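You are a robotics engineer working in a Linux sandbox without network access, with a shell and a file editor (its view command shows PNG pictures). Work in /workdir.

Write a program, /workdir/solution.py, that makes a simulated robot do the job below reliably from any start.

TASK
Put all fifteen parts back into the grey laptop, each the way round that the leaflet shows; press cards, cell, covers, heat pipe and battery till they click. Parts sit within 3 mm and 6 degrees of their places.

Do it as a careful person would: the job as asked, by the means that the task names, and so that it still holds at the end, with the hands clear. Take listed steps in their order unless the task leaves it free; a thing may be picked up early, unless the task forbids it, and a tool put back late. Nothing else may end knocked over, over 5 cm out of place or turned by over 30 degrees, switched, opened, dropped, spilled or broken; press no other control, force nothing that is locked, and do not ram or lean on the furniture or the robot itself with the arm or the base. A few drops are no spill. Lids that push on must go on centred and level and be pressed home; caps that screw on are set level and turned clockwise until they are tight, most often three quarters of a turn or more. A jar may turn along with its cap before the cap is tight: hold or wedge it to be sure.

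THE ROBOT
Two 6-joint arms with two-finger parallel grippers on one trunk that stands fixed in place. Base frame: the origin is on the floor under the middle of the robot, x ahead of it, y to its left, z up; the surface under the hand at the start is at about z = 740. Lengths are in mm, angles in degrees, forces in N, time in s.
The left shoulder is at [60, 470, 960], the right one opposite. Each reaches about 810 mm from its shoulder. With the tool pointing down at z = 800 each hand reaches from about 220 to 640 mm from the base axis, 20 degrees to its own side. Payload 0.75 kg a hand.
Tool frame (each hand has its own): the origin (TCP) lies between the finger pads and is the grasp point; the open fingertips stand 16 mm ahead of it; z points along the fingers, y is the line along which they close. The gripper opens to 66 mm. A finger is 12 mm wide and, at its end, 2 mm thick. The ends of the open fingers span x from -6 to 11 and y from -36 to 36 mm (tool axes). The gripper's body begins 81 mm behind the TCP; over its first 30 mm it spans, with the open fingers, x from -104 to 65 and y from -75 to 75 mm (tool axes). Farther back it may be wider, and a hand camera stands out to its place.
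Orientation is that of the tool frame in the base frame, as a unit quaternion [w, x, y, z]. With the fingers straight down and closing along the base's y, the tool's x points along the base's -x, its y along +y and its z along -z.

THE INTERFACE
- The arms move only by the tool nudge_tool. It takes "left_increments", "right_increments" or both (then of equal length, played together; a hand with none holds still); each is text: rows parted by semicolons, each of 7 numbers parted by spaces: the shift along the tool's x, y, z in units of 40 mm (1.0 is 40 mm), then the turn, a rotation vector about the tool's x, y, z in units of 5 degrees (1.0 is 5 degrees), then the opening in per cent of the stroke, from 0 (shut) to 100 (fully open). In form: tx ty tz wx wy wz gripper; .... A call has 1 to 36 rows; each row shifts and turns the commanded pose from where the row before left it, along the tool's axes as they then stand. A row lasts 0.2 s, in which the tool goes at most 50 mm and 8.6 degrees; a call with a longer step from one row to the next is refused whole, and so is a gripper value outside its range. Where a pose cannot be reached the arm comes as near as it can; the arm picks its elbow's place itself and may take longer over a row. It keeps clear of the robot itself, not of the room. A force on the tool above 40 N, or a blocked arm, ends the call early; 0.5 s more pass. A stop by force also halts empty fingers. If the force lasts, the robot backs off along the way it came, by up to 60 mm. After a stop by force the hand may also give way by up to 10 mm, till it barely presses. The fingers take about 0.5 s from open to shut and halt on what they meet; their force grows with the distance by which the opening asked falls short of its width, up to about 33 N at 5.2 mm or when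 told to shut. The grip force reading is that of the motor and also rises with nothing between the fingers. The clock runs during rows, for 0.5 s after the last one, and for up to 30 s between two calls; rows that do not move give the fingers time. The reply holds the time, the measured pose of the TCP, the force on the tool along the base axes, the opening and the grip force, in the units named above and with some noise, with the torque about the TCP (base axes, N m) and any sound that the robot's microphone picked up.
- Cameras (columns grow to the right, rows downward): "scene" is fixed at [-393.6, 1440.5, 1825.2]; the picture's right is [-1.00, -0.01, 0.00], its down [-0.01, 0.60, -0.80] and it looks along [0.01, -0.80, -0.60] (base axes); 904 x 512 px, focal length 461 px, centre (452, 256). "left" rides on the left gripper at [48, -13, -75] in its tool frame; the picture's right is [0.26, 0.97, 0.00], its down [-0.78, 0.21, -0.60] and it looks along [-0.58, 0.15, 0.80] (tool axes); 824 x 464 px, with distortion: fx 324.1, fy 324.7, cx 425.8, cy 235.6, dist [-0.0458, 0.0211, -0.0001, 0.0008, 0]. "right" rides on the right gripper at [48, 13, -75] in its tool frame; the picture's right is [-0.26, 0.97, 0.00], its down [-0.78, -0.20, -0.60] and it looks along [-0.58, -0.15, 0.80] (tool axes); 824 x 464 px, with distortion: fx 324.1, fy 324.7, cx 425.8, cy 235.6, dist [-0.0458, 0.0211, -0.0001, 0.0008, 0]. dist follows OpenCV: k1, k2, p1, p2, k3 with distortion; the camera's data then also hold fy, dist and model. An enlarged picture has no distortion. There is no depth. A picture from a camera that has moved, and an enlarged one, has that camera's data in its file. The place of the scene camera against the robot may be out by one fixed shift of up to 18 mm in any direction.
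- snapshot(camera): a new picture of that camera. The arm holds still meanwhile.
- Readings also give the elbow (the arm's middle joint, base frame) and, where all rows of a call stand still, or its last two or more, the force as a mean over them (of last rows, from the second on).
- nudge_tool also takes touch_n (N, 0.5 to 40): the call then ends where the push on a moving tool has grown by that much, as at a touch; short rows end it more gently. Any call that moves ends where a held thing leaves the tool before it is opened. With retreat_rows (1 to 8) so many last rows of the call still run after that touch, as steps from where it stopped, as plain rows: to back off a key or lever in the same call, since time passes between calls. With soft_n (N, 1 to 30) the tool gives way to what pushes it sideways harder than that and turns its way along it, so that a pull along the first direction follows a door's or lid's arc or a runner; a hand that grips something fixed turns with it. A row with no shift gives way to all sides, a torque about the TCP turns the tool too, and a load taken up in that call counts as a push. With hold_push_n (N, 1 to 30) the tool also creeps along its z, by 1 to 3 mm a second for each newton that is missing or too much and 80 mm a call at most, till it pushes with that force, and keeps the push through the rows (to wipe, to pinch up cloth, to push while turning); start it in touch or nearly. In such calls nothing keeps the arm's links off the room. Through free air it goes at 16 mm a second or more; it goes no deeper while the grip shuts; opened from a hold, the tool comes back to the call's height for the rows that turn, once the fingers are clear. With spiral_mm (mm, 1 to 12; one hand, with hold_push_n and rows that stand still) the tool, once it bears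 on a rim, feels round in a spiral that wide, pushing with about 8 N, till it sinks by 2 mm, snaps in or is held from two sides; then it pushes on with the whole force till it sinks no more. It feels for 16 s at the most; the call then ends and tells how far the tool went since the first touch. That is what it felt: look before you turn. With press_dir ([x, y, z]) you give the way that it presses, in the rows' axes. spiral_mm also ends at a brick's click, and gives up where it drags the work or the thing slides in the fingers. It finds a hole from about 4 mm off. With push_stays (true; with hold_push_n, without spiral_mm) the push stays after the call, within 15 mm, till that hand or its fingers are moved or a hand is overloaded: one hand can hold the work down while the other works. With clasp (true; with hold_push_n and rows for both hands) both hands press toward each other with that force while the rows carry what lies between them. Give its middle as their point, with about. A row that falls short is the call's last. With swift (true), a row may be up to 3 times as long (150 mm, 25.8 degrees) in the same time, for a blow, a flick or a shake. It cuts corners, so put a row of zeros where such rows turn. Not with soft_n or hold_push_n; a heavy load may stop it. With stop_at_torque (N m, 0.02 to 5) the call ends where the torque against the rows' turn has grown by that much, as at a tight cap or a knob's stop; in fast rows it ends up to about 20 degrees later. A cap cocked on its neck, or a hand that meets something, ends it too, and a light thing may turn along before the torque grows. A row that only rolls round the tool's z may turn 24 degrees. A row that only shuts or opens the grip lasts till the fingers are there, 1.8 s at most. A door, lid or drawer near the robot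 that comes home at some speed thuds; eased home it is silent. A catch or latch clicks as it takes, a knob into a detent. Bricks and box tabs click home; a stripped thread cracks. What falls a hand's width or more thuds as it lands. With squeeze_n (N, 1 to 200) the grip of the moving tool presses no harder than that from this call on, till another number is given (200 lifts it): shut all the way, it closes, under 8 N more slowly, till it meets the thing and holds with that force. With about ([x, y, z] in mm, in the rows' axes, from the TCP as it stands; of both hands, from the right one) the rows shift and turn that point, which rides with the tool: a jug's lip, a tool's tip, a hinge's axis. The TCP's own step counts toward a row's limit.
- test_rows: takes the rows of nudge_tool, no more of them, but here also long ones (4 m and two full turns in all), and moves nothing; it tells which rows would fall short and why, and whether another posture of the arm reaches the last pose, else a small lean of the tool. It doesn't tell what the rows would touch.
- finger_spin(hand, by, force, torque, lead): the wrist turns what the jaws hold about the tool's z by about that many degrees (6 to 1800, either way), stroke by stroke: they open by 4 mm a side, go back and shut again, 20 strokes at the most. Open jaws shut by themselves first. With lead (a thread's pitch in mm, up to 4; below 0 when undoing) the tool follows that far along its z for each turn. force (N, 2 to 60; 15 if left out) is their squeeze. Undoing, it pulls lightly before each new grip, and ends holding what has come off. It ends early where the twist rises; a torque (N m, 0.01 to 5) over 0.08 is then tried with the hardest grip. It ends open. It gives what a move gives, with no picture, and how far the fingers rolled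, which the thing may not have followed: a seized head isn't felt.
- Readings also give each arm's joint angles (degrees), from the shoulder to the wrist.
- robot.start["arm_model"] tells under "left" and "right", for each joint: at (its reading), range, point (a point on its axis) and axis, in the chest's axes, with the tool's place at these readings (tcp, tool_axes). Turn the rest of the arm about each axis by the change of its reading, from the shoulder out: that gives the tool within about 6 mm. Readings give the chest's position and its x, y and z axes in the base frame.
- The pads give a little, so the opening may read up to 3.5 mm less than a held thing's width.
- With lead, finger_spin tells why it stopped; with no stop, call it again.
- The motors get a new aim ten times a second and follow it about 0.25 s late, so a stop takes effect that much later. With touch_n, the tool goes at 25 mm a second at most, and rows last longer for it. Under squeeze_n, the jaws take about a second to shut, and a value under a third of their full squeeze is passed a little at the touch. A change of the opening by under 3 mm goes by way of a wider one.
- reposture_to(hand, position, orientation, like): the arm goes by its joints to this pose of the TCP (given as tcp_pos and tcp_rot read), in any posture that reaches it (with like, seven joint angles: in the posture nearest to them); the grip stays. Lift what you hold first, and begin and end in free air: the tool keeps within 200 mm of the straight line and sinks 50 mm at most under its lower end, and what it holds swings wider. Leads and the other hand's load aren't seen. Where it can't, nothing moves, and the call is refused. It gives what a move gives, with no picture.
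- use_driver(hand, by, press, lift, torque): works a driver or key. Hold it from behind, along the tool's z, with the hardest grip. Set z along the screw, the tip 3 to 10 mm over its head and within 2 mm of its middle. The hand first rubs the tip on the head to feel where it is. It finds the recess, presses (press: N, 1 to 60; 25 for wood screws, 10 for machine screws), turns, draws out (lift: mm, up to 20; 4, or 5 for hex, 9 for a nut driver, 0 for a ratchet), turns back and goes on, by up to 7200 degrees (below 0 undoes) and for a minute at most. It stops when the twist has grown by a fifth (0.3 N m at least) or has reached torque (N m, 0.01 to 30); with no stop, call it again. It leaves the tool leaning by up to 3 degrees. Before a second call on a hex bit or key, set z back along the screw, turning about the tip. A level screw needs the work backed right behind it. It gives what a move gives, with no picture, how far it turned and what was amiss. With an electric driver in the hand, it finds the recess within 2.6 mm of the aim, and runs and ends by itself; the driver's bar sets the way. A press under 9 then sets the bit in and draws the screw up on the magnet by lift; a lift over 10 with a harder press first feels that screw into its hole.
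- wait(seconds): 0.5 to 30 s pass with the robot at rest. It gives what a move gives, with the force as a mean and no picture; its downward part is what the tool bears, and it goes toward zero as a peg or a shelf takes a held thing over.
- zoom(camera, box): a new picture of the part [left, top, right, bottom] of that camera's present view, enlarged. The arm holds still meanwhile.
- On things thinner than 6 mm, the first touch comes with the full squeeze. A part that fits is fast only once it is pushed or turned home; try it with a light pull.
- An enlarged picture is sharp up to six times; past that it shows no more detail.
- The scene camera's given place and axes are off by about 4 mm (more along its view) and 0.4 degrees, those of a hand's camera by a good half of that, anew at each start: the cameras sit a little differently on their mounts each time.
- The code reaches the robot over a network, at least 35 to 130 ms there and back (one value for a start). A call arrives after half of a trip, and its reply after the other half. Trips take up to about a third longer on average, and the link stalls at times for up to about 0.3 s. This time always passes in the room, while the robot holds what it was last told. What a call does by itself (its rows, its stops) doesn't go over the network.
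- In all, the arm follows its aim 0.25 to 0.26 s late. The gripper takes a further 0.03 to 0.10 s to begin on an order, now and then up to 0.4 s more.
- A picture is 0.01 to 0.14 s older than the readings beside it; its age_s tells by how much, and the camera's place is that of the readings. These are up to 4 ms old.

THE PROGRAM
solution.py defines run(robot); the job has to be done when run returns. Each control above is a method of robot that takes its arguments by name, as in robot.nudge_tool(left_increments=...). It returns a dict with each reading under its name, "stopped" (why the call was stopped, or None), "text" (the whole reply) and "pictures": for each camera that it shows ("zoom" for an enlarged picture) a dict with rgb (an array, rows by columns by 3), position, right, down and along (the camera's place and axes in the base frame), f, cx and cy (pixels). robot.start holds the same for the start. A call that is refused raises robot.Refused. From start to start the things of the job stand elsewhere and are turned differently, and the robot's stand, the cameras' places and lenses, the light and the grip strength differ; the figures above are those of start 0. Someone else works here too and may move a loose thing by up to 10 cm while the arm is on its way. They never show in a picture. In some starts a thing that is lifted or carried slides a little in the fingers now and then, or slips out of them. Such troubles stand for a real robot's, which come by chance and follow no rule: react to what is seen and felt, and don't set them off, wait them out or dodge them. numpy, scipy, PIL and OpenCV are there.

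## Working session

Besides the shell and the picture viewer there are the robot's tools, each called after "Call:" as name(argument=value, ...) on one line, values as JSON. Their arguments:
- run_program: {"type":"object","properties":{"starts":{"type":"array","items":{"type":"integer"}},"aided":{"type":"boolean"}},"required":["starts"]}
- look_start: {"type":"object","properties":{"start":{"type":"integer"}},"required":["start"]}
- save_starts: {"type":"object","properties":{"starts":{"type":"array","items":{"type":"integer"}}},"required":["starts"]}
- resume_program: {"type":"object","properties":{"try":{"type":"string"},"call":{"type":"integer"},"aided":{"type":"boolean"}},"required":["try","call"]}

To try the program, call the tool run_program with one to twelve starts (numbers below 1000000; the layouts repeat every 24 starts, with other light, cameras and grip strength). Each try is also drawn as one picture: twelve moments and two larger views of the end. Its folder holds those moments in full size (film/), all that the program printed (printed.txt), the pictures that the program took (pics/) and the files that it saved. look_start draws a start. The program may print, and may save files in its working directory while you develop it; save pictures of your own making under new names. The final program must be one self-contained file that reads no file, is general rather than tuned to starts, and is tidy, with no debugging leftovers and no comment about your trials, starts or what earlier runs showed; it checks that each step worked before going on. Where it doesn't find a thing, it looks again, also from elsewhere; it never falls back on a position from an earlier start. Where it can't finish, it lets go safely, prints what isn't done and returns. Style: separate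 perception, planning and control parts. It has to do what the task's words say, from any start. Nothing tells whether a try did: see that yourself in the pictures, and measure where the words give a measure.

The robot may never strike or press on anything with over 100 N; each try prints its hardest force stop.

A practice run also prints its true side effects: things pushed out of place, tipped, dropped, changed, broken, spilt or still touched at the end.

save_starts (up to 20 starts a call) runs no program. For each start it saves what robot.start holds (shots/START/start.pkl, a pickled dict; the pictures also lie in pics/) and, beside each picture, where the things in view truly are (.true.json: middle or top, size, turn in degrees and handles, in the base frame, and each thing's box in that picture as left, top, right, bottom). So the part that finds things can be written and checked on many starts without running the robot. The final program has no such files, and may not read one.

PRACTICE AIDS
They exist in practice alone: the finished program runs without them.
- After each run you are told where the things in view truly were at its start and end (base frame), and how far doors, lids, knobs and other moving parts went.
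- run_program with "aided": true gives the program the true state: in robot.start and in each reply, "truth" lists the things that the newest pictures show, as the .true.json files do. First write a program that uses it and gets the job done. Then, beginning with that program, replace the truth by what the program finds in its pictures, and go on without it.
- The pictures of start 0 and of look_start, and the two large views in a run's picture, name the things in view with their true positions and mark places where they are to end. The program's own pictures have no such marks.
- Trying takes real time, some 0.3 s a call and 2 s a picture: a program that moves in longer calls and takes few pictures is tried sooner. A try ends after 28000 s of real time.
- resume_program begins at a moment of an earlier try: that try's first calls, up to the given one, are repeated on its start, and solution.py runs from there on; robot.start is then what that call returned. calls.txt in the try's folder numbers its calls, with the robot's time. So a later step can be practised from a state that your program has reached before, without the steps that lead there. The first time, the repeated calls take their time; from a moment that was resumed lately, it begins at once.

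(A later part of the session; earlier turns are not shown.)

```bash
cd /workdir; cat src/35_calib.py src/40_scene.py src/50_plan.py
```

```text
# ---------------------------------------------------------------- perception: calibration

def finger_edges(lens, mount, gap, size):
    """The outline of both fingers near their tips, which stands dark against whatever lies behind."""
    points, normals = [], []
    for blade in finger_pieces(gap, [FINGER_BLADE]):
        pixels = project(lens, inv(mount), blade)
        hull = cv2.convexHull(pixels.astype(np.float32), returnPoints=False)[:, 0]
        for a, b in zip(hull, np.roll(hull, -1)):
            along = pixels[b] - pixels[a]
            line = np.linspace(blade[a], blade[b], int(norm(blade[b] - blade[a]) * 2) + 2)[1:-1]
            points += [point for point in line if point[2] > -15]
            normals += [np.array([along[1], -along[0]]) / norm(along)] * (len(points) - len(normals))
    points, normals = np.array(points), np.array(normals)
    pixels = project(lens, inv(mount), points)
    inside = ((pixels > 8) & (pixels < np.array(size) - 8)).all(1)
    count = inside.sum()
    return Edges(points[inside], pixels[inside], normals[inside], -np.ones((count, 3)), np.zeros((count, 3)),
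                 np.zeros(count, bool), np.ones(count))


def calibrate_mount(arm, views):
    """Find where the camera truly sits, from the fingers in pictures that share one framing."""
    image, lens, gap = np.mean([view.image for view in views], axis=0), views[0].lens, views[0].gap
    size, logs = image.shape[1::-1], np.log(image.mean(2) + 10)
    edges = finger_edges(lens, arm.mount, gap, size)

    def contrast(mount):
        pixels = project(lens, inv(mount), edges.points)
        sides = sample(logs, pixels[:, None] + np.array([-3, 3])[:, None] * edges.normals[:, None], beyond=np.nan)
        return np.nansum(np.minimum(sides[:, 1] - sides[:, 0], 0.5))

    trials = itertools.product(np.arange(-9, 9.1, 0.75), np.arange(-9, 9.1, 0.75), (-6, -3, 0, 3, 6))
    guess = mount = max((arm.mount @ shift(*by) for by in trials), key=contrast)
    for reach in (3, 1.5, 1):
        camera_tool, _ = align(image, lens, inv(mount), finger_edges(lens, mount, gap, size), reach, inv(guess),
                               np.array([5, 5, 5, 0.1, 0.1, 0.1]))
        mount = inv(camera_tool)
    arm.mount = mount


def calibrate_joints(arms, sightings, world_laptop):
    """Fit the arms' joint offsets and the laptop's pose to (view, camera_laptop) pairs.

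    Returns the pose and, for each pair, by how many mm it disagrees.
    """
    marks = np.array([[x, y, 0] for x in (-120, 120) for y in (-80, 80)])
    spread = np.r_[np.tile([1.0, 1.0, 1.0, 3.0, 3.0, 3.0], len(arms)), 50, 50, 3, 10]

    def unpack(values):
        return dict(zip(arms, values[:-4].reshape(-1, 6))), world_laptop @ shift(*values[-4:-1]) @ turn(z=values[-1])

    def misses(values):
        offsets, laptop = unpack(values)
        return np.array([apply(forward(view.arm.side, view.joints + offsets[view.arm]) @ view.arm.mount @ seen, marks)
                         - apply(laptop, marks) for view, seen in sightings])

    best = least_squares(lambda values: np.r_[misses(values).ravel() / 1.2, values / spread],
                         np.zeros(len(spread)), loss='soft_l1').x
    offsets, laptop = unpack(best)
    for arm in arms:
        arm.offsets = offsets[arm]
    return laptop, np.linalg.norm(misses(best), axis=2).mean(1)

# ---------------------------------------------------------------- perception: the scene

TABLE, BOARD, LAPTOP_LEVEL, PEDESTAL = 740.0, 745.0, 751.3, 752.0
WORKPLACE = (590, 330)    # how far to the side of the laptop, and before or behind it, a part of it may lie
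TRUSTED = 0.55            # the share of its edges from which a thing counts as seen
LEAFLET_HALF, LEAFLET_RISE, LEAFLET_LEAN = 213.0, 257.0, 153.0


@dataclass(eq=False)
class Part:
    model: Model
    pose: np.ndarray


def backing(model, sighting):
    """How well the edges in a picture bear out a sighting; not at all if too little of the part is in view."""
    return sighting.support * (sighting.length > 0.45 * min(sum(model.size[:2]), 150) and tilt_of(sighting.pose) < 50)


def trusted(model, sighting):
    if backing(model, sighting) < TRUSTED:
        raise Trouble(f'the {model.name} is not where it should be')
    return sighting.pose


def merit(view, model, sighting):
    """How well a sighting matches the model in shape and colour: a true one comes to 0.5 or more."""
    return backing(model, sighting) - colour_error(view, model.prisms, sighting.pose)


def twin_turns(model):
    """The turns after which a part's outline looks the same though the part does not."""
    return np.arange(0, model.period or 1, 360 if model is HEAT_PIPE else 90 if model.size[0] == model.size[1] else 180)


def fit_part(view, model, guess, spread, reach):
    """Like fit; a pattern on the part can hold a fit some steps off, so the next steps are tried as well."""
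    best = fit(view, model.prisms, guess, spread, reach)
    for way in (-1, 1) if model.repeat and best.support > 0.5 else ():
        step = shift(*np.multiply(way, model.repeat))
        while backing(model, other := fit(view, model.prisms, best.pose @ step, spread, 1.5)) > best.support + 0.015:
            best = other
    return best


def search(view, model, plane, extent, count):
    """The things on a plane that look most like a part, as (merit, sighting)."""
    turns, reach = twin_turns(model), float(np.clip(model.radius / 5, 4, 18))
    spread, found = (7, 7, 4, 3, 3, 5) if model.period else (3, 3, 3, 1, 1, 1), []
    for guess in candidates(view, model, plane, extent, model.period / len(turns) / 2, count):
        sightings = [fit_part(view, model, guess, spread, reach)]
        if sightings[0].support > 0.3:
            sightings += [fit_part(view, model, guess @ turn(z=angle), spread, reach) for angle in turns[1:]]
        found.append(max(((merit(view, model, s), s) for s in sightings), key=lambda pair: pair[0]))
    return found


def sight(view, model, guess, doubt):
    """Measure a part that lies within about doubt (mm) of the guess and is seldom tilted from it."""
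    def near(start, within):
        swing = min(5.0, 1 + np.degrees(within / model.radius))
        steady = fit_part(view, model, start, (within, within, min(within, 3), 0.7, 0.7, swing), 2.5 * within)
        if not model.period or steady.support > 0.93:
            return steady
        tilted = fit_part(view, model, steady.pose, (2, 2, 3, 5, 5, swing), 5)
        return tilted if backing(model, tilted) > backing(model, steady) + 0.06 else steady

    best = near(guess, doubt)
    if backing(model, best) < 0.8 and doubt > 2:
        others = [near(start, 2.5) for start in candidates(view, model, guess, (4 * doubt, 4 * doubt), 15, 2)]
        best = max([best] + others, key=lambda sighting: backing(model, sighting) + 0.05 * (sighting is best))
    return best


def sight_held(view, model, held):
    """Measure a part in the hand, where it can only have slid and swung between the pads."""
    closing, best = np.abs(held[1, :3]), Sighting(view.tool @ held)
    for slide, swing in ((1.5, 2.0), (6.0, 10.0)):
        spread = np.r_[slide - (slide - 0.7) * closing, 1.2 + swing * closing] if model.period else (slide, 0.5, 1, 1, 1, 1)
        seen = fit_part(view, model, view.tool @ held, spread, 3 * slide)
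        if backing(model, seen) > backing(model, best) + 0.1:
            best = seen
        if backing(model, best) > 0.8:
            break
    return best


def identify(view, model, guess):
    """The pose of a part near the guess, whichever way round it lies, or None."""
    sightings = [sight(view, model, guess @ turn(z=angle), 5) for angle in twin_turns(model)]
    value, best = max(((merit(view, model, s), s) for s in sightings), key=lambda pair: pair[0])
    return best.pose if value > 0.5 else None


def overlap(a, b):
    """Whether the middle of either part lies within the other."""
    return any((np.abs(apply(inv(one.pose), other.pose[:3, 3])[:2]) < np.array(one.model.size[:2]) / 2).all()
               for one, other in ((a, b), (b, a)))


def find_laptop(view, around, prisms=LAPTOP.prisms, extent=(200, 200), swing=25, covers=()):
    model = Model('laptop', LAPTOP.size, prisms)
    guesses = candidates(view, model, around, extent, swing, 3) or [around]
    return max((fit(view, prisms, guess, (20, 20, 20, 5, 5, 5), 10, covers) for guess in guesses),
               key=lambda sighting: sighting.support)


def find_leaflet(views, world_laptop):
    """The pose of the middle of the leaflet's lower edge: a pale sheet that leans back behind the laptop."""
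    across, up = np.linspace(-LEAFLET_HALF, LEAFLET_HALF, 20), np.linspace(20, 120, 8)
    slope = np.array([0, LEAFLET_LEAN, LEAFLET_RISE]) / math.hypot(LEAFLET_LEAN, LEAFLET_RISE)
    inside = [[x, 0, 0] + 8 * slope for x in across]
    outside = [[x, -12, 0] for x in across]
    for way, height in itertools.product((-1, 1), up):
        inside.append([way * (LEAFLET_HALF - 8), 0, 0] + height * slope)
        outside.append([way * (LEAFLET_HALF + 12), 0, 0] + height * slope)
    feet = np.array([[x, y, TABLE - LAPTOP_LEVEL] for x in range(-160, 161, 5) for y in range(150, 281, 5)])
    scores = np.zeros(len(feet))
    for view in views:
        pale = np.where(view.hidden, np.nan, (view.image.min(2) + 5) / (view.image.max(2) + 5)).astype(np.float32)
        a, b = (sample(pale, view.pixels(world_laptop, feet[:, None] + points), beyond=(np.nan,)) for points in (inside, outside))
        scores += np.nansum(a - b, axis=1)
    return world_laptop @ shift(*feet[cv2.blur(scores.reshape(65, -1), (3, 3)).argmax()])


class Scene:
    """What is known of the laptop, the parts in it and the parts that are still loose."""

    def __init__(self, laptop):
        self.laptop, self.leaflet = laptop, laptop @ shift(0, 175, TABLE - LAPTOP_LEVEL)
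        self.loose, self.seated = [], {}    # seated: for each filled bay, the part's pose in the laptop's frame

    @property
    def level(self):
        """The laptop's pose on the level table; the measured one carries the errors of the arm that saw it."""
        return shift(*self.laptop[:2, 3], LAPTOP_LEVEL) @ turn(z=yaw_of(self.laptop))

    def settled(self, measured):
        """A part's measured pose as it counts for planning."""
        if self.in_laptop(measured[:3, 3]):
            return self.level @ inv(self.laptop) @ measured
        return shift(*measured[:2, 3], np.clip(measured[2, 3] + 2, TABLE, PEDESTAL)) @ turn(z=yaw_of(measured))

    def laptop_prisms(self):
        return LAPTOP.prisms + [prism.moved(lying) for bay, lying in self.seated.items() for prism in bay.model.prisms]

    def missing(self, model):
        """How many parts of a kind are neither seated nor known to lie somewhere."""
        return (sum(bay.model is model and bay not in self.seated for bay in BAYS)
                - sum(part.model is model for part in self.loose))

    def wanted(self):
        """The kinds of part that are missing."""
        return [model for model in dict.fromkeys(bay.model for bay in BAYS) if self.missing(model) > 0]

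    def in_laptop(self, position):
        return (np.abs(apply(inv(self.laptop), position)[:2]) < np.array(LAPTOP.size[:2]) / 2).all()

    def covers(self):
        return [(part.model, part.pose) for part in self.loose if self.in_laptop(part.pose[:3, 3])]

    def track_laptop(self, view, covers):
        """Measure the laptop anew in a close picture."""
        seen = fit(view, self.laptop_prisms(), self.level, (3, 3, 2, 0.5, 0.5, 0.8), 9, covers + self.covers())
        if seen.support < TRUSTED or seen.length < 60:
            raise Trouble('the laptop is not where it should be')
        self.laptop = seen.pose

    def discover(self, views, models):
        """Add the missing parts of these kinds that the pictures show."""
        found = []
        for view, model in itertools.product(views, models):
            eye, ahead = view.camera[:3, 3], view.camera[:3, :3] @ np.linalg.inv(view.lens) @ [412, 230, 1]
            middle = eye + ahead * (BOARD - eye[2]) / ahead[2]
            plane = shift(*middle[:2], BOARD + 2) @ turn(z=np.degrees(np.arctan2(view.camera[1, 0], view.camera[0, 0])))
            reach = norm(middle - eye) / view.lens[0, 0] * np.array([412, 260])
            for value, sighting in search(view, model, plane, reach, 2 + 2 * self.missing(model)):
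                place = np.abs(apply(inv(self.laptop), sighting.pose[:3, 3])[:2])
                if value > 0.58 and sighting.length > 0.9 * sum(model.size[:2]) and (place < WORKPLACE).all():
                    found.append((value * sighting.length ** 0.25, Part(model, self.settled(sighting.pose))))
        taken = [Part(bay.model, self.laptop @ lying) for bay, lying in self.seated.items()]
        for _, part in sorted(found, key=lambda pair: -pair[0]):
            if (self.missing(part.model) > 0 and not any(overlap(part, other) for other in self.loose)
                    and not any(overlap(part, other) and other.model is part.model for other in taken)):
                self.loose.append(part)

# ---------------------------------------------------------------- planning: postures and paths

PLATFORM_FRONT, PLATFORM_TOP, BASE_RADIUS = 174.0, 855.0, 100.0    # the robot's own body, with the room it keeps
# Points on the gripper's body, the block opposite its camera, the camera and the wrist, in the tool's frame.
GRIPPER = np.array([[x, y, z] for xs, ys, zs in (
    ((-35, -2, 30), np.linspace(-75, 75, 11), (-81, -111)), ((-104, -85, -60), (-24, -8, 8, 24), (-81, -125)),
    ((50, 70), np.linspace(-38, 38, 6), (-72, -125)), ((-45, 45), (-45, 45), (-200,)))
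    for x in xs for y in ys for z in zs], float)
FINGER_SKIN = np.array([[x, y, 15.2 - back] for back in (0, 2, 5, 10, 20, 35) for y in (0, 1.5 + 0.38 * back)
                        for x in np.linspace(-0.9 - 0.32 * back, 9.1 + 0.21 * back, 5)])
FINGERTIP = FINGER_BLADE[[2, 0]]    # the two corners of a tip, the second on the camera's side
CARRYING_ROOM = 16.0
FOLD = np.array([0, -0.5, 1, 0, -0.5, 0])    # the change of the joints that draws the hand in


def leeway(q):
    """How far each joint is from its nearer limit."""
    return np.minimum(q - LOWEST_JOINTS, HIGHEST_JOINTS - q)


def strain(side, tools):
    """What poses of the tool cost the arm; infinite where it cannot take them or those just above them."""
    room = np.minimum(leeway(inverse(side, tools)), leeway(inverse(side, shift(z=25) @ tools)))
    costs = ((1 - room / 12).clip(0) + 3 * (1 - room / 2).clip(0)).sum(-1)
    return np.where(room.min(-1) < 0, math.inf, costs)


def pose_error(tool, goal, point):
    """The shift of a point of the tool and the turn, in the base's axes, that take the tool to the goal."""
    return np.r_[apply(goal, point) - apply(tool, point), rotvec(goal @ inv(tool))]


def jacobian(side, q, point):
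    tool = forward(side, q)
    return np.array([pose_error(tool, forward(side, q + 0.01 * axis), point) for axis in np.eye(6)]).T / 0.01


def nearest_posture(side, tool, near, point):
    """The posture for a pose of the tool; at the arm's limits the tool leans so that the point still gets there."""
    q = inverse(side, tool)
    if leeway(q).min() >= 0 and abs(q[5] - near[5]) < 120:
        return q
    return least_squares(lambda q: pose_error(forward(side, q), tool, point) * [1, 1, 1, 0.2, 0.2, 0.6],
                         np.clip(near, LOWEST_JOINTS, HIGHEST_JOINTS), bounds=(LOWEST_JOINTS, HIGHEST_JOINTS)).x


def bearing(side, point):
    """The direction from an arm's shoulder to a point."""
    return math.degrees(math.atan2(point[1] - SHOULDER[side][1], point[0] - SHOULDER[side][0]))


def stretch(points):
    """How far points are from the nearer shoulder, seen from above."""
    return np.min([np.linalg.norm((points - shoulder)[..., :2], axis=-1) for shoulder in SHOULDER.values()], axis=0)


def viewpoint(side, mount, target, distance, heading):
    """A posture that shows target in the part of the picture above the fingers, from as steeply as it can."""
    upright = facing(heading, 16.0) @ shift(*-apply(mount, distance * np.array([0, -0.33, 0.94])))
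    outward = bearing(side, target)
    for lean in (0, -10, 10, -20, 20, -30, -40):
        tool = shift(*target) @ turn(z=outward) @ turn(y=lean) @ turn(z=-outward) @ upright
        q = inverse(side, tool)
        if leeway(q).min() >= 0 and stretch(apply(tool, GRIPPER)).min() > BASE_RADIUS + 10:
            return q
    return None


def spaced(side, start, end, step):
    """Joint angles from start (left out) to end, so close that the tool goes step mm at most between them."""
    for count in itertools.count(1):
        path = np.linspace(start, end, count + 1)
        tools = [forward(side, q) for q in path]
        moves = (inv(a) @ b for a, b in zip(tools, tools[1:]))
        if all(norm(move[:3, 3]) <= step and norm(rotvec(move)) <= step * 0.18 for move in moves):
            return list(path[1:])


def raised(side, q, height):
    """The posture with the hand so much higher, by the shoulder alone."""
    reach = norm(forward(side, q)[:2, 3] - SHOULDER[side][:2])
    return q - np.eye(6)[1] * np.degrees(height / reach)


class Relief:
    """The heights of everything that the hands could meet, on a millimetre grid."""
    CORNER, CELLS = np.array([0, -850]), np.array([1100, 1700])

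    def __init__(self, scene, without=None):
        self.heights = np.full(self.CELLS[::-1], TABLE - 10, np.float32)
        self.firm = np.zeros(self.CELLS[::-1], np.uint8)    # where a part could be laid on top
        posts = LAPTOP_RIM + [post for bay in BAYS for post in bay.guides]
        shapes = [(apply(scene.level, prism.corners()), 1) for prism in scene.laptop_prisms()]
        shapes += [(apply(scene.level, post.corners()), 0) for post in posts]
        shapes += [(apply(part.pose, prism.corners()), 0) for part in scene.loose if part is not without
                   for prism in part.model.prisms]
        shapes += [(corners, 0) for corners in scene.surroundings]
        for corners, firm in sorted(shapes, key=lambda shape: shape[0][:, 2].max()):
            paint(self.heights, corners[:, :2] - self.CORNER, float(corners[:, 2].max()))
            paint(self.firm, corners[:, :2] - self.CORNER, firm)
        self.near = cv2.dilate(self.heights, np.ones((3, 3)))
        self.around = np.maximum(cv2.dilate(self.heights, np.ones((17, 17))), PEDESTAL)
        self.around[:, :int(PLATFORM_FRONT - self.CORNER[0])] = PLATFORM_TOP
        for x, y, z in SHOULDER.values():
            paint(self.around, disc(x, y, BASE_RADIUS, 0, 0, GREY).outline - self.CORNER, z + 100)

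    def under(self, grid, points):
        cells = np.clip(np.round(points[..., :2]).astype(int) - self.CORNER, 0, self.CELLS - 1)
        return grid[cells[..., 1], cells[..., 0]]

    def room(self, heights, points):
        return (points[..., 2] - self.under(heights, points)).min(-1)

    def crowding(self, tools, opening):
        """What it costs to bring the hand to poses; infinite where it would hit something."""
        fingers = self.room(self.near, apply_each(tools, np.vstack(finger_pieces(opening, [FINGER_SKIN]))))
        body = self.room(self.around, apply_each(tools, GRIPPER))
        costs = (0.8 - fingers).clip(0) + 6 * (-1 - fingers).clip(0) + (9 - body).clip(0) / 3
        return np.where((fingers < -2.5) | (body < 3), math.inf, costs)

    def reach_costs(self, side, tools, opening):
        """Strain and crowding together, for many poses of the tool."""
        costs = strain(side, tools)
        costs[costs < math.inf] += self.crowding(tools[costs < math.inf], opening)
        return costs


def route(side, start, end, relief, load, step):
    """A low path between two postures that keeps the hand and its load (points in the tool's frame) clear."""
    points, plain = np.vstack([GRIPPER, load]), np.array([start] + spaced(side, start, end, step))
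    arch = np.sin(np.linspace(0, np.pi, len(plain))).clip(0) ** 0.6
    options = []
    for fold in (0, 12, 25, 45, -15):
        path = np.clip(plain + fold * arch[:, None] * FOLD, LOWEST_JOINTS, HIGHEST_JOINTS)
        lifts = np.zeros(len(path))
        for k, q in enumerate(path):
            while lifts[k] < 400 and relief.room(
                    relief.around, apply(forward(side, raised(side, q, lifts[k])), points)) < CARRYING_ROOM:
                lifts[k] += 4 + lifts[k] / 10
        lifts = np.max([np.r_[lifts[1:], 0], lifts, np.r_[0, lifts[:-1]]], axis=0)
        lifts = np.minimum(np.maximum.accumulate(lifts), np.maximum.accumulate(lifts[::-1])[::-1])
        options.append((lifts.max() + abs(fold), [raised(side, q, lift) for q, lift in zip(path, lifts)]))
        if lifts.max() < 25:
            break
    return min(options, key=lambda option: option[0])[1] + [end]
```

```bash
cd /workdir; cat src/55_grasp.py src/60_control.py
```

```text
# ---------------------------------------------------------------- planning: grasps

PITCHES = (-33, -27, -21, -14, -7, 0, 7, 14, 21, 27, 32, 35, 37.5)
JAW_MARGIN = 4.5
TIPPINGS = (0, 5, 10, 15, 20, 25, 30, 35)
STOPOVER_COST = 6.0    # of setting a part down in the laptop, to take it with the other hand or another grasp
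DRAG = 40.0            # how far a part that cannot be gripped is drawn over the table
EASY_REACH = 690.0     # the stretch up to which the bays are easy to fill


@dataclass(eq=False)
class Grasp:
    part_tool: np.ndarray
    hold: Hold
    cost: float


@dataclass
class Pick:
    cost: float
    side: str = None
    grasp: Grasp = None
    spin: float = 0.0    # the turn about the part's z that the grasp is taken with

    @property
    def part_tool(self):
        return turn(z=self.spin) @ self.grasp.part_tool


@dataclass
class Put:
    cost: float
    lying: np.ndarray = None      # the part's pose in the laptop's frame
    standing: np.ndarray = None   # and its pose as it is let go, which may be tipped on an edge
    final: bool = False


def cheapest(options):
    return min(options, key=lambda option: option.cost)


def touching(heading, pitch, roll=0.0):
    """The tool with the lowest part of its fingertips on the origin."""
    lean = facing(heading, pitch) @ turn(x=roll)
    corners = apply(lean, FINGERTIP)
    share = np.clip(0.5 - pitch / 70, 0, 1)
    x, y, _ = (1 - share) * corners[0] + share * corners[1]
    return shift(-x, -y, -corners[:, 2].min()) @ lean


@functools.cache
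def grasps_of(model):
    """The ways to hold a part; a thick one can also be held near its top."""
    return [Grasp(shift(*hold.middle, hold.height + higher) @ turn(z=hold.heading) @ shift(x=offset) @ touching(flip, pitch),
                  hold, hold.cost + ((pitch - 16) / 22) ** 2 + 3 * abs(offset) / model.radius + 2 * higher)
            for hold in model.holds for flip in (0, 180) for pitch in PITCHES
            for offset in np.unique(np.linspace(-hold.span, hold.span, 5))
            for higher in ((0, 2) if hold.height > 0 else (0,))]


def spins_for(model, hold):
    """The angles by which the jaws may stand askew; they turn the part straight as they shut."""
    if model.period == 0:
        return range(0, 360, 30)
    if model is HEAT_PIPE or hold.width > 55:
        return (0,)
    return (0, -12, 12, -24, 24) if hold.width < 45 else (0, -12, 12)


def jaws_for(hold, skew=0.0):
    """The opening with which to come down round a part."""
    return min(hold.width / math.cos(math.radians(skew)) + 2 * JAW_MARGIN + abs(skew) / 3, STROKE)


def tipped(model, lying, angle):
    """A part's pose in the laptop when it stands on its near edge, tipped toward the robot."""
    way = math.copysign(1, lying[1, 1])
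    edge = shift(y=-way * model.prisms[0].outline[:, 1].max())
    return lying @ edge @ turn(x=way * angle) @ inv(edge)


@functools.cache
def footprint(model):
    xs, ys = (np.linspace(-size / 2, size / 2, size // 2) for size in model.size[:2])
    return np.array(list(itertools.product(xs, ys, [0])))


class Errand:
    """The planner for bringing one part to its bay, directly or by way of a stopover."""

    def __init__(self, scene, part, bay):
        self.laptop, self.part, self.model, self.bay = scene.level, part, part.model, bay
        self.relief = Relief(scene, without=part)
        foot = apply(part.pose, footprint(self.model))
        sunk = np.median(self.relief.under(self.relief.heights, foot) - foot[:, 2])
        self.start = shift(z=max(sunk, 0)) @ part.pose
        seats = [bay.seat @ turn(z=spin) for spin in np.arange(0, 360, self.model.period or 90)]
        self.finals = [Put(angle / 2, seat, tipped(self.model, seat, angle), True) for angle in TIPPINGS for seat in seats]

    def choose(self, puts, side, part_tool, width):
        """The best of some puts for a hand that holds the part so."""
        if not puts:
            return Put(math.inf)
        tools = self.laptop @ np.array([put.standing for put in puts]) @ part_tool
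        costs = self.relief.reach_costs(side, tools, width + 3) + [put.cost for put in puts]
        return replace(puts[costs.argmin()], cost=costs.min())

    def resting(self, place):
        """The pose in which the part would lie steadily over a place in the laptop, or None."""
        relief, foot = self.relief, footprint(self.model)
        points = apply(self.laptop @ place, foot)
        heights = relief.under(relief.heights, points)
        bearing_points = heights > heights.max() - 0.5
        if not relief.under(relief.firm, points[bearing_points]).all():
            return None
        border = relief.under(relief.near, apply(self.laptop @ place, foot * (1 + 4 / np.array(self.model.size))))
        base = cv2.convexHull(foot[bearing_points, :2].astype(np.float32))
        if border.max() > heights.max() + 0.5 or cv2.pointPolygonTest(base, (0, 0), True) < 7:
            return None
        return shift(z=heights.max() - LAPTOP_LEVEL) @ place

    def finishes(self):
        """The picks from which the part could go straight into its bay, cheapest first."""
        picks = [Pick(grasp.cost + self.choose(self.finals, side, grasp.part_tool, grasp.hold.width).cost, side, grasp)
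                 for side in SHOULDER for grasp in grasps_of(self.model)]
        return sorted((pick for pick in picks if pick.cost < math.inf), key=lambda pick: pick.cost)

    def stopovers(self):
        """Where the part could be set down, with the cost of going on from there."""
        spins = [turn(z=yaw) for yaw in range(0, 180, 15)]
        places = [self.resting(shift(x, y) @ spin) for x in range(-140, 141, 10) for y in range(-85, 86, 15) for spin in spins]
        places = [lying @ spin for spin in (np.eye(4), turn(z=180)) for lying in places if lying is not None]
        if not places or not self.finishes:
            return []
        lyings = self.laptop @ np.array(places)
        onward = np.min([pick.cost + self.relief.reach_costs(pick.side, lyings @ pick.part_tool, jaws_for(pick.grasp.hold))
                         for pick in self.finishes[:50]], axis=0)
        return [Put(STOPOVER_COST + cost, lying, lying) for cost, lying in zip(onward, places) if cost < math.inf]

    def best_put(self, side, part_tool, width, limit=math.inf):
        """Where a hand should bring the part that it holds so; what costs more than limit is of no interest."""
        best = self.choose(self.finals, side, part_tool, width)
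        limit = min(limit, best.cost)
        if limit <= STOPOVER_COST:
            return best
        return cheapest([best, self.choose([put for put in self.stopovers if put.cost < limit], side, part_tool, width)])

    def skew(self, spin):
        return spin if self.model.period else 0.0

    def picks(self, side, hold, spin):
        """The picks by one hand at a hold, with what each costs at the part's present place."""
        grasps, skew = [grasp for grasp in grasps_of(self.model) if grasp.hold is hold], self.skew(spin)
        tools = self.start @ turn(z=spin) @ np.array([grasp.part_tool for grasp in grasps])
        costs = self.relief.reach_costs(side, tools, jaws_for(hold, skew)) + abs(skew) * max(self.model.radius, 40) / 200
        return [Pick(grasp.cost + cost, side, grasp, spin) for grasp, cost in zip(grasps, costs) if cost < math.inf]

    def best_pick(self, tried):
        """The hand and grasp with which to take the part: askew if need be, and unlike the picks already tried."""
        picks = [pick for side in SHOULDER for hold in self.model.holds for spin in spins_for(self.model, hold)
                 for pick in self.picks(side, hold, spin)]
        for pick, old in itertools.product(picks, tried):
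            if pick.side == old.side and pick.grasp.hold is old.grasp.hold:
                pick.cost += 1.5 * math.exp(-norm(pick.part_tool[:3, 3] - old.part_tool[:3, 3]) / 8)
        best, weighed = Pick(math.inf), set()
        for pick in sorted(picks, key=lambda pick: pick.cost):
            if pick.cost < best.cost and (pick.side, pick.grasp) not in weighed:
                weighed.add((pick.side, pick.grasp))
                pick.cost += self.best_put(pick.side, pick.grasp.part_tool, pick.grasp.hold.width, best.cost - pick.cost).cost
                best = cheapest([best, pick])
        return best

    def crowding(self, pick, wider=0.0):
        opening = min(jaws_for(pick.grasp.hold, self.skew(pick.spin)) + wider, STROKE)
        return self.relief.crowding(self.start @ pick.part_tool, opening)

    def widest_jaws(self, pick):
        """The opening with which to come down round the part: wider than needed where there is room."""
        wider = 0
        while wider < 6 and self.crowding(pick, wider + 2) <= self.crowding(pick) + 0.1:
            wider += 2
        return min(jaws_for(pick.grasp.hold, self.skew(pick.spin)) + wider, STROKE)


# ---------------------------------------------------------------- planning: pressing and dragging

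@dataclass
class Touch:
    cost: float
    side: str
    part_tool: np.ndarray
    move: np.ndarray    # the shift over the table that the hand is to make in touch


@functools.cache
def leans():
    """The poses of the tool with its shut fingertips on the origin, and what each costs."""
    angles = list(itertools.product(range(0, 360, 15), (-45, -39) + PITCHES, (0, -15, 15, -28, 28, -40, 40)))
    return (np.array([touching(*angle) for angle in angles]),
            np.array([((pitch - 12) / 15) ** 2 + (roll / 15) ** 2 for _, pitch, roll in angles]))


def top_spots(model):
    """Points on a part's top that a fingertip may bear on, its middle first."""
    a, b = np.minimum(0.3 * np.array(model.size[:2]), 16)
    spots = [(x, y, max(prism.high for prism in model.prisms
                        if cv2.pointPolygonTest(prism.outline.astype(np.float32), (x, y), True) > -4))
             for x, y in ((0, 0), (-a, 0), (a, 0), (0, -b), (0, b))]
    return [spot for spot in spots if spot[2] > spots[0][2] - 1.5]


def best_touch(errand, arm, move=np.eye(4)):
    """How to bear on a part with shut fingertips, if possible with the arm that is there."""
    poses, lean_costs = leans()
    options = []
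    for side, (k, spot) in itertools.product(SHOULDER, enumerate(top_spots(errand.model))):
        tools = shift(*apply(errand.start, spot)) @ poses
        turns = np.degrees(np.arccos(np.clip((tools[:, :3, :3] * arm.tool[:3, :3]).sum((1, 2)) / 2 - 0.5, -1, 1)))
        costs = lean_costs + 3 * (k > 0) + (turns / 60 if side == arm.side else 4) + np.maximum(*(
            errand.relief.reach_costs(side, shift(z=1) @ poses, 0) for poses in (tools, move @ tools)))
        options.append(Touch(costs.min(), side, inv(errand.start) @ tools[costs.argmin()], move))
    return cheapest(options)


def best_drag(errand, arm):
    """How to draw a part by a fingertip toward the middle of the arms' reach, where nothing is in its way."""
    relief, foot = errand.relief, apply(errand.start, footprint(errand.model))
    moves = [shift(*apply(turn(z=angle), [DRAG, 0, 0])) for angle in range(0, 360, 20)]

    def awkwardness(move):
        middle = apply(move, errand.start[:3, 3])
        swept = np.vstack([foot + share * move[:3, 3] for share in (0.3, 0.6, 1)])
        blocked = max(0, -relief.room(relief.heights, swept) - 1)
        return abs(stretch(middle) - 450) + 3 * max(0, 320 - middle[0]) + 10 * blocked

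    touches = (best_touch(errand, arm, move) for move in sorted(moves, key=awkwardness)[:3])
    return next((touch for touch in touches if touch.cost < math.inf), None)


def best_haul(scene):
    """How to draw the laptop nearer by its rim, or None if its bays are within easy reach as it lies."""
    seats = apply(scene.level, [bay.seat[:3, 3] for bay in BAYS])
    others = np.vstack([np.full(3, math.inf)] + [apply(part.pose, footprint(part.model)) for part in scene.loose])
    clear = np.array(LAPTOP.size[:2]) / 2 + 3
    moves = [shift(x, y) for x in (0, -15, -27) for y in range(-32, 33, 8)]
    moves = [move for move in moves if (np.abs(apply(inv(move @ scene.level), others)[:, :2]) > clear).any(1).all()]
    if stretch(seats).max() < EASY_REACH or not moves:
        return None
    move = min(moves, key=lambda move: stretch(apply(move, seats)).max())
    relief, grasps, options = Relief(scene), grasps_of(LAPTOP), []
    tools = scene.level @ np.array([grasp.part_tool for grasp in grasps])
    off_line = np.abs(np.cross(tools[:, :3, 3] - scene.level[:3, 3], move[:3, 3])[:, 2]) / max(norm(move[:3, 3]), 1)
    for side in SHOULDER:
        costs = relief.reach_costs(side, tools, jaws_for(LAPTOP.holds[0])) + strain(side, move @ tools)
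        costs += off_line / 25 + [grasp.cost for grasp in grasps]
        options.append(Touch(costs.min(), side, grasps[costs.argmin()].part_tool, move))
    return cheapest(options) if cheapest(options).cost < math.inf else None

# ---------------------------------------------------------------- control

PLAY = np.array([0.3, 2.7, 0.55, 0.42, 0.5, 0.6])          # how far a joint's aim must swing back before it reverses
SCATTER = np.array([0.08, 0.1, 0.08, 0.15, 0.12, 0.2])     # by how much a joint misses a small step
STIFFNESS = np.array([43, 265, 227, 10.4, 37, 10.4])       # N m per radian
ALL_JOINTS, SHOULDER_ONLY = np.ones(6, bool), np.arange(6) == 1
WIDE_FRAME, FULL_FRAME = [190, 0, 660, 264], [0, 0, 824, 464]


class Link:
    """The way to the robot's controls. It listens for the catches: latched tells that one took and has not let go."""

    def __init__(self, robot):
        self.robot, self.latched = robot, False

    def call(self, control, **arguments):
        try:
            reply = getattr(self.robot, control)(**arguments)
        except self.robot.Refused as refusal:
            raise Trouble(f'refused: {refusal}') from refusal
        heard = str(reply.get('heard'))
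        self.latched = (self.latched or 'snap' in heard) and 'pop' not in heard
        return reply


class Arm:
    """One arm with its gripper and camera. Poses and joint angles are true ones: readings plus offsets."""

    def __init__(self, link, side):
        self.link, self.side = link, side
        self.offsets = np.zeros(6)
        self.take_readings(link.robot.start)
        self.aim, self.opening = self.read.copy(), STROKE
        self.sag = np.array([0.05, -0.9, 0.5, 0.0, 0.0, 0.0])    # aim less reading in the middle of the play
        self.way = np.zeros(6)                                   # the way each joint last moved
        self.halted = False
        picture = link.robot.start['pictures'][side]
        self.mount = self.given_mount = inv(forward(side, self.read)) @ camera_pose(picture)

    def take_readings(self, reply):
        rotation = Rotation.from_quat(reply[self.side + '_tcp_rot'], scalar_first=True).as_matrix()
        self.read = inverse(self.side, pose(reply[self.side + '_tcp_pos'], rotation))
        self.gap = reply[self.side + '_finger_gap']

    def holds(self, width):
        return self.opening == 0 and self.gap > width / 2

    @property
    def joints(self):
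        return self.read + self.offsets

    @property
    def tool(self):
        return forward(self.side, self.joints)

    def look(self, frame=FULL_FRAME):
        picture = self.link.call('zoom', camera=self.side, box=frame)['pictures']['zoom']
        self.read = inverse(self.side, camera_pose(picture) @ inv(self.given_mount))
        return View(picture, self, self.read, self.gap)

    def send(self, aims, rest=0):
        """Play aims for the joints as rows, and then some rows of rest."""
        steps = []
        for aim in aims:
            for q in spaced(self.side, self.aim, aim, 47.0):
                steps.append(inv(forward(self.side, self.aim)) @ forward(self.side, q))
                self.aim = q
        rows = [' '.join(f'{value:.5f}' for value in (*step[:3, 3] / 40, *rotvec(step) / 5, self.opening / STROKE * 100))
                for step in steps + [np.eye(4)] * rest]
        for first in range(0, len(rows), 36):
            reply = self.link.call('nudge_tool', **{self.side + '_increments': ';'.join(rows[first:first + 36])})
            self.take_readings(reply)
            hitches = [reply['stopped']] + [text for name, text in reply.items() if 'out of reach' in name]
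            if any(hitches):
                self.aim, self.halted = self.read + self.sag, True
                raise Trouble('; '.join(filter(None, hitches)))

    def regain(self):
        """After a stop the robot's aim is not known: give it a new one outright. The hand must be in free air."""
        if self.halted:
            self.aim = np.clip(self.read + self.sag, LOWEST_JOINTS, HIGHEST_JOINTS)
            tool = forward(self.side, self.aim)
            self.take_readings(self.link.call(
                'reposture_to', hand=self.side, position=tool[:3, 3].tolist(), like=np.insert(self.aim, 2, 0).tolist(),
                orientation=Rotation.from_matrix(tool[:3, :3]).as_quat(scalar_first=True).tolist()))
            self.halted = False

    def follow(self, path, rest=1, moving=ALL_JOINTS, free=True):
        """Go through joint angles, leading the moving joints by their friction; free: the hand touches nothing."""
        aims, last, way = [], self.joints, np.zeros(6)
        for q in path:
            way = np.where(moving & (np.abs(q - last) > 0.02), np.sign(q - last), way)
            aims.append(np.where(moving, q - self.offsets, self.read) + self.sag + way * PLAY / 2)
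            last = q
        self.send(aims, rest)
        self.way = np.where(way != 0, way, self.way)
        if free:
            lag = self.aim - self.read
            self.sag = np.where(way != 0, lag - way * PLAY / 2, np.clip(self.sag, lag - PLAY / 2, lag + PLAY / 2))

    def go(self, q, step=45.0, free=True):
        self.follow(spaced(self.side, self.joints, q, step), free=free)

    def reach(self, tool, point, step=20.0, free=True):
        self.go(nearest_posture(self.side, tool, self.joints, point), step, free)

    def creep(self, goal, point, weights, tolerance, tries=4):
        """Bring the tool to a near pose, each time by the joints that promise the least miss.

        weights turns a pose_error into the misses that count, in mm. Returns the miss that is left.
        """
        for left in range(tries, -1, -1):
            miss = weights @ pose_error(self.tool, goal, point)
            if norm(miss) < tolerance or not left:
                break
            effects, options = weights @ jacobian(self.side, self.joints, point), []
            for choice in itertools.product((False, True), repeat=6):
                used = effects * choice
                step = np.linalg.solve(used.T @ used + 0.02 * np.eye(6), used.T @ miss)
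                scatter = (SCATTER + 0.1 * PLAY * (step * self.way < 0)) * np.linalg.norm(used, axis=0)
                if ((self.joints + step > LOWEST_JOINTS - 3) & (self.joints + step < HIGHEST_JOINTS + 2)).all():
                    options.append((math.hypot(norm(miss - used @ step), norm(scatter)), np.array(choice), step))
            _, choice, step = min(options, key=lambda option: option[0])
            if not choice.any():
                break
            self.follow([self.joints + step], moving=choice)
        return norm(miss)

    def rise(self, height, free=True):
        """Go up, or down, by the shoulder alone."""
        self.follow(spaced(self.side, self.joints, raised(self.side, self.joints, height), 6.0), 1, SHOULDER_ONLY, free)

    def haul(self, goal, point):
        """Drag something heavy to a pose, adding to the aim whatever the load holds the hand back by."""
        unloaded = self.sag
        try:
            for _ in range(5):
                if norm(pose_error(self.tool, goal, point)[:2]) > 4:
                    self.reach(goal, point, 6)
        finally:
            self.sag = unloaded
        self.follow([self.joints], free=False)

    def lean(self, force, point, rest=1):
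        """Push straight down with a point of the tool that already touches something."""
        torques = -np.degrees(jacobian(self.side, self.joints, point)[2]) * force / 1000
        aim = self.read + self.sag + SHOULDER_ONLY * PLAY / 2 + np.degrees(torques / STIFFNESS)
        self.send(np.linspace(self.aim, aim, 3)[1:], rest)

    def set_opening(self, opening, rest=3):
        self.opening = float(np.clip(opening, 0, STROKE))
        self.send([], rest)
```

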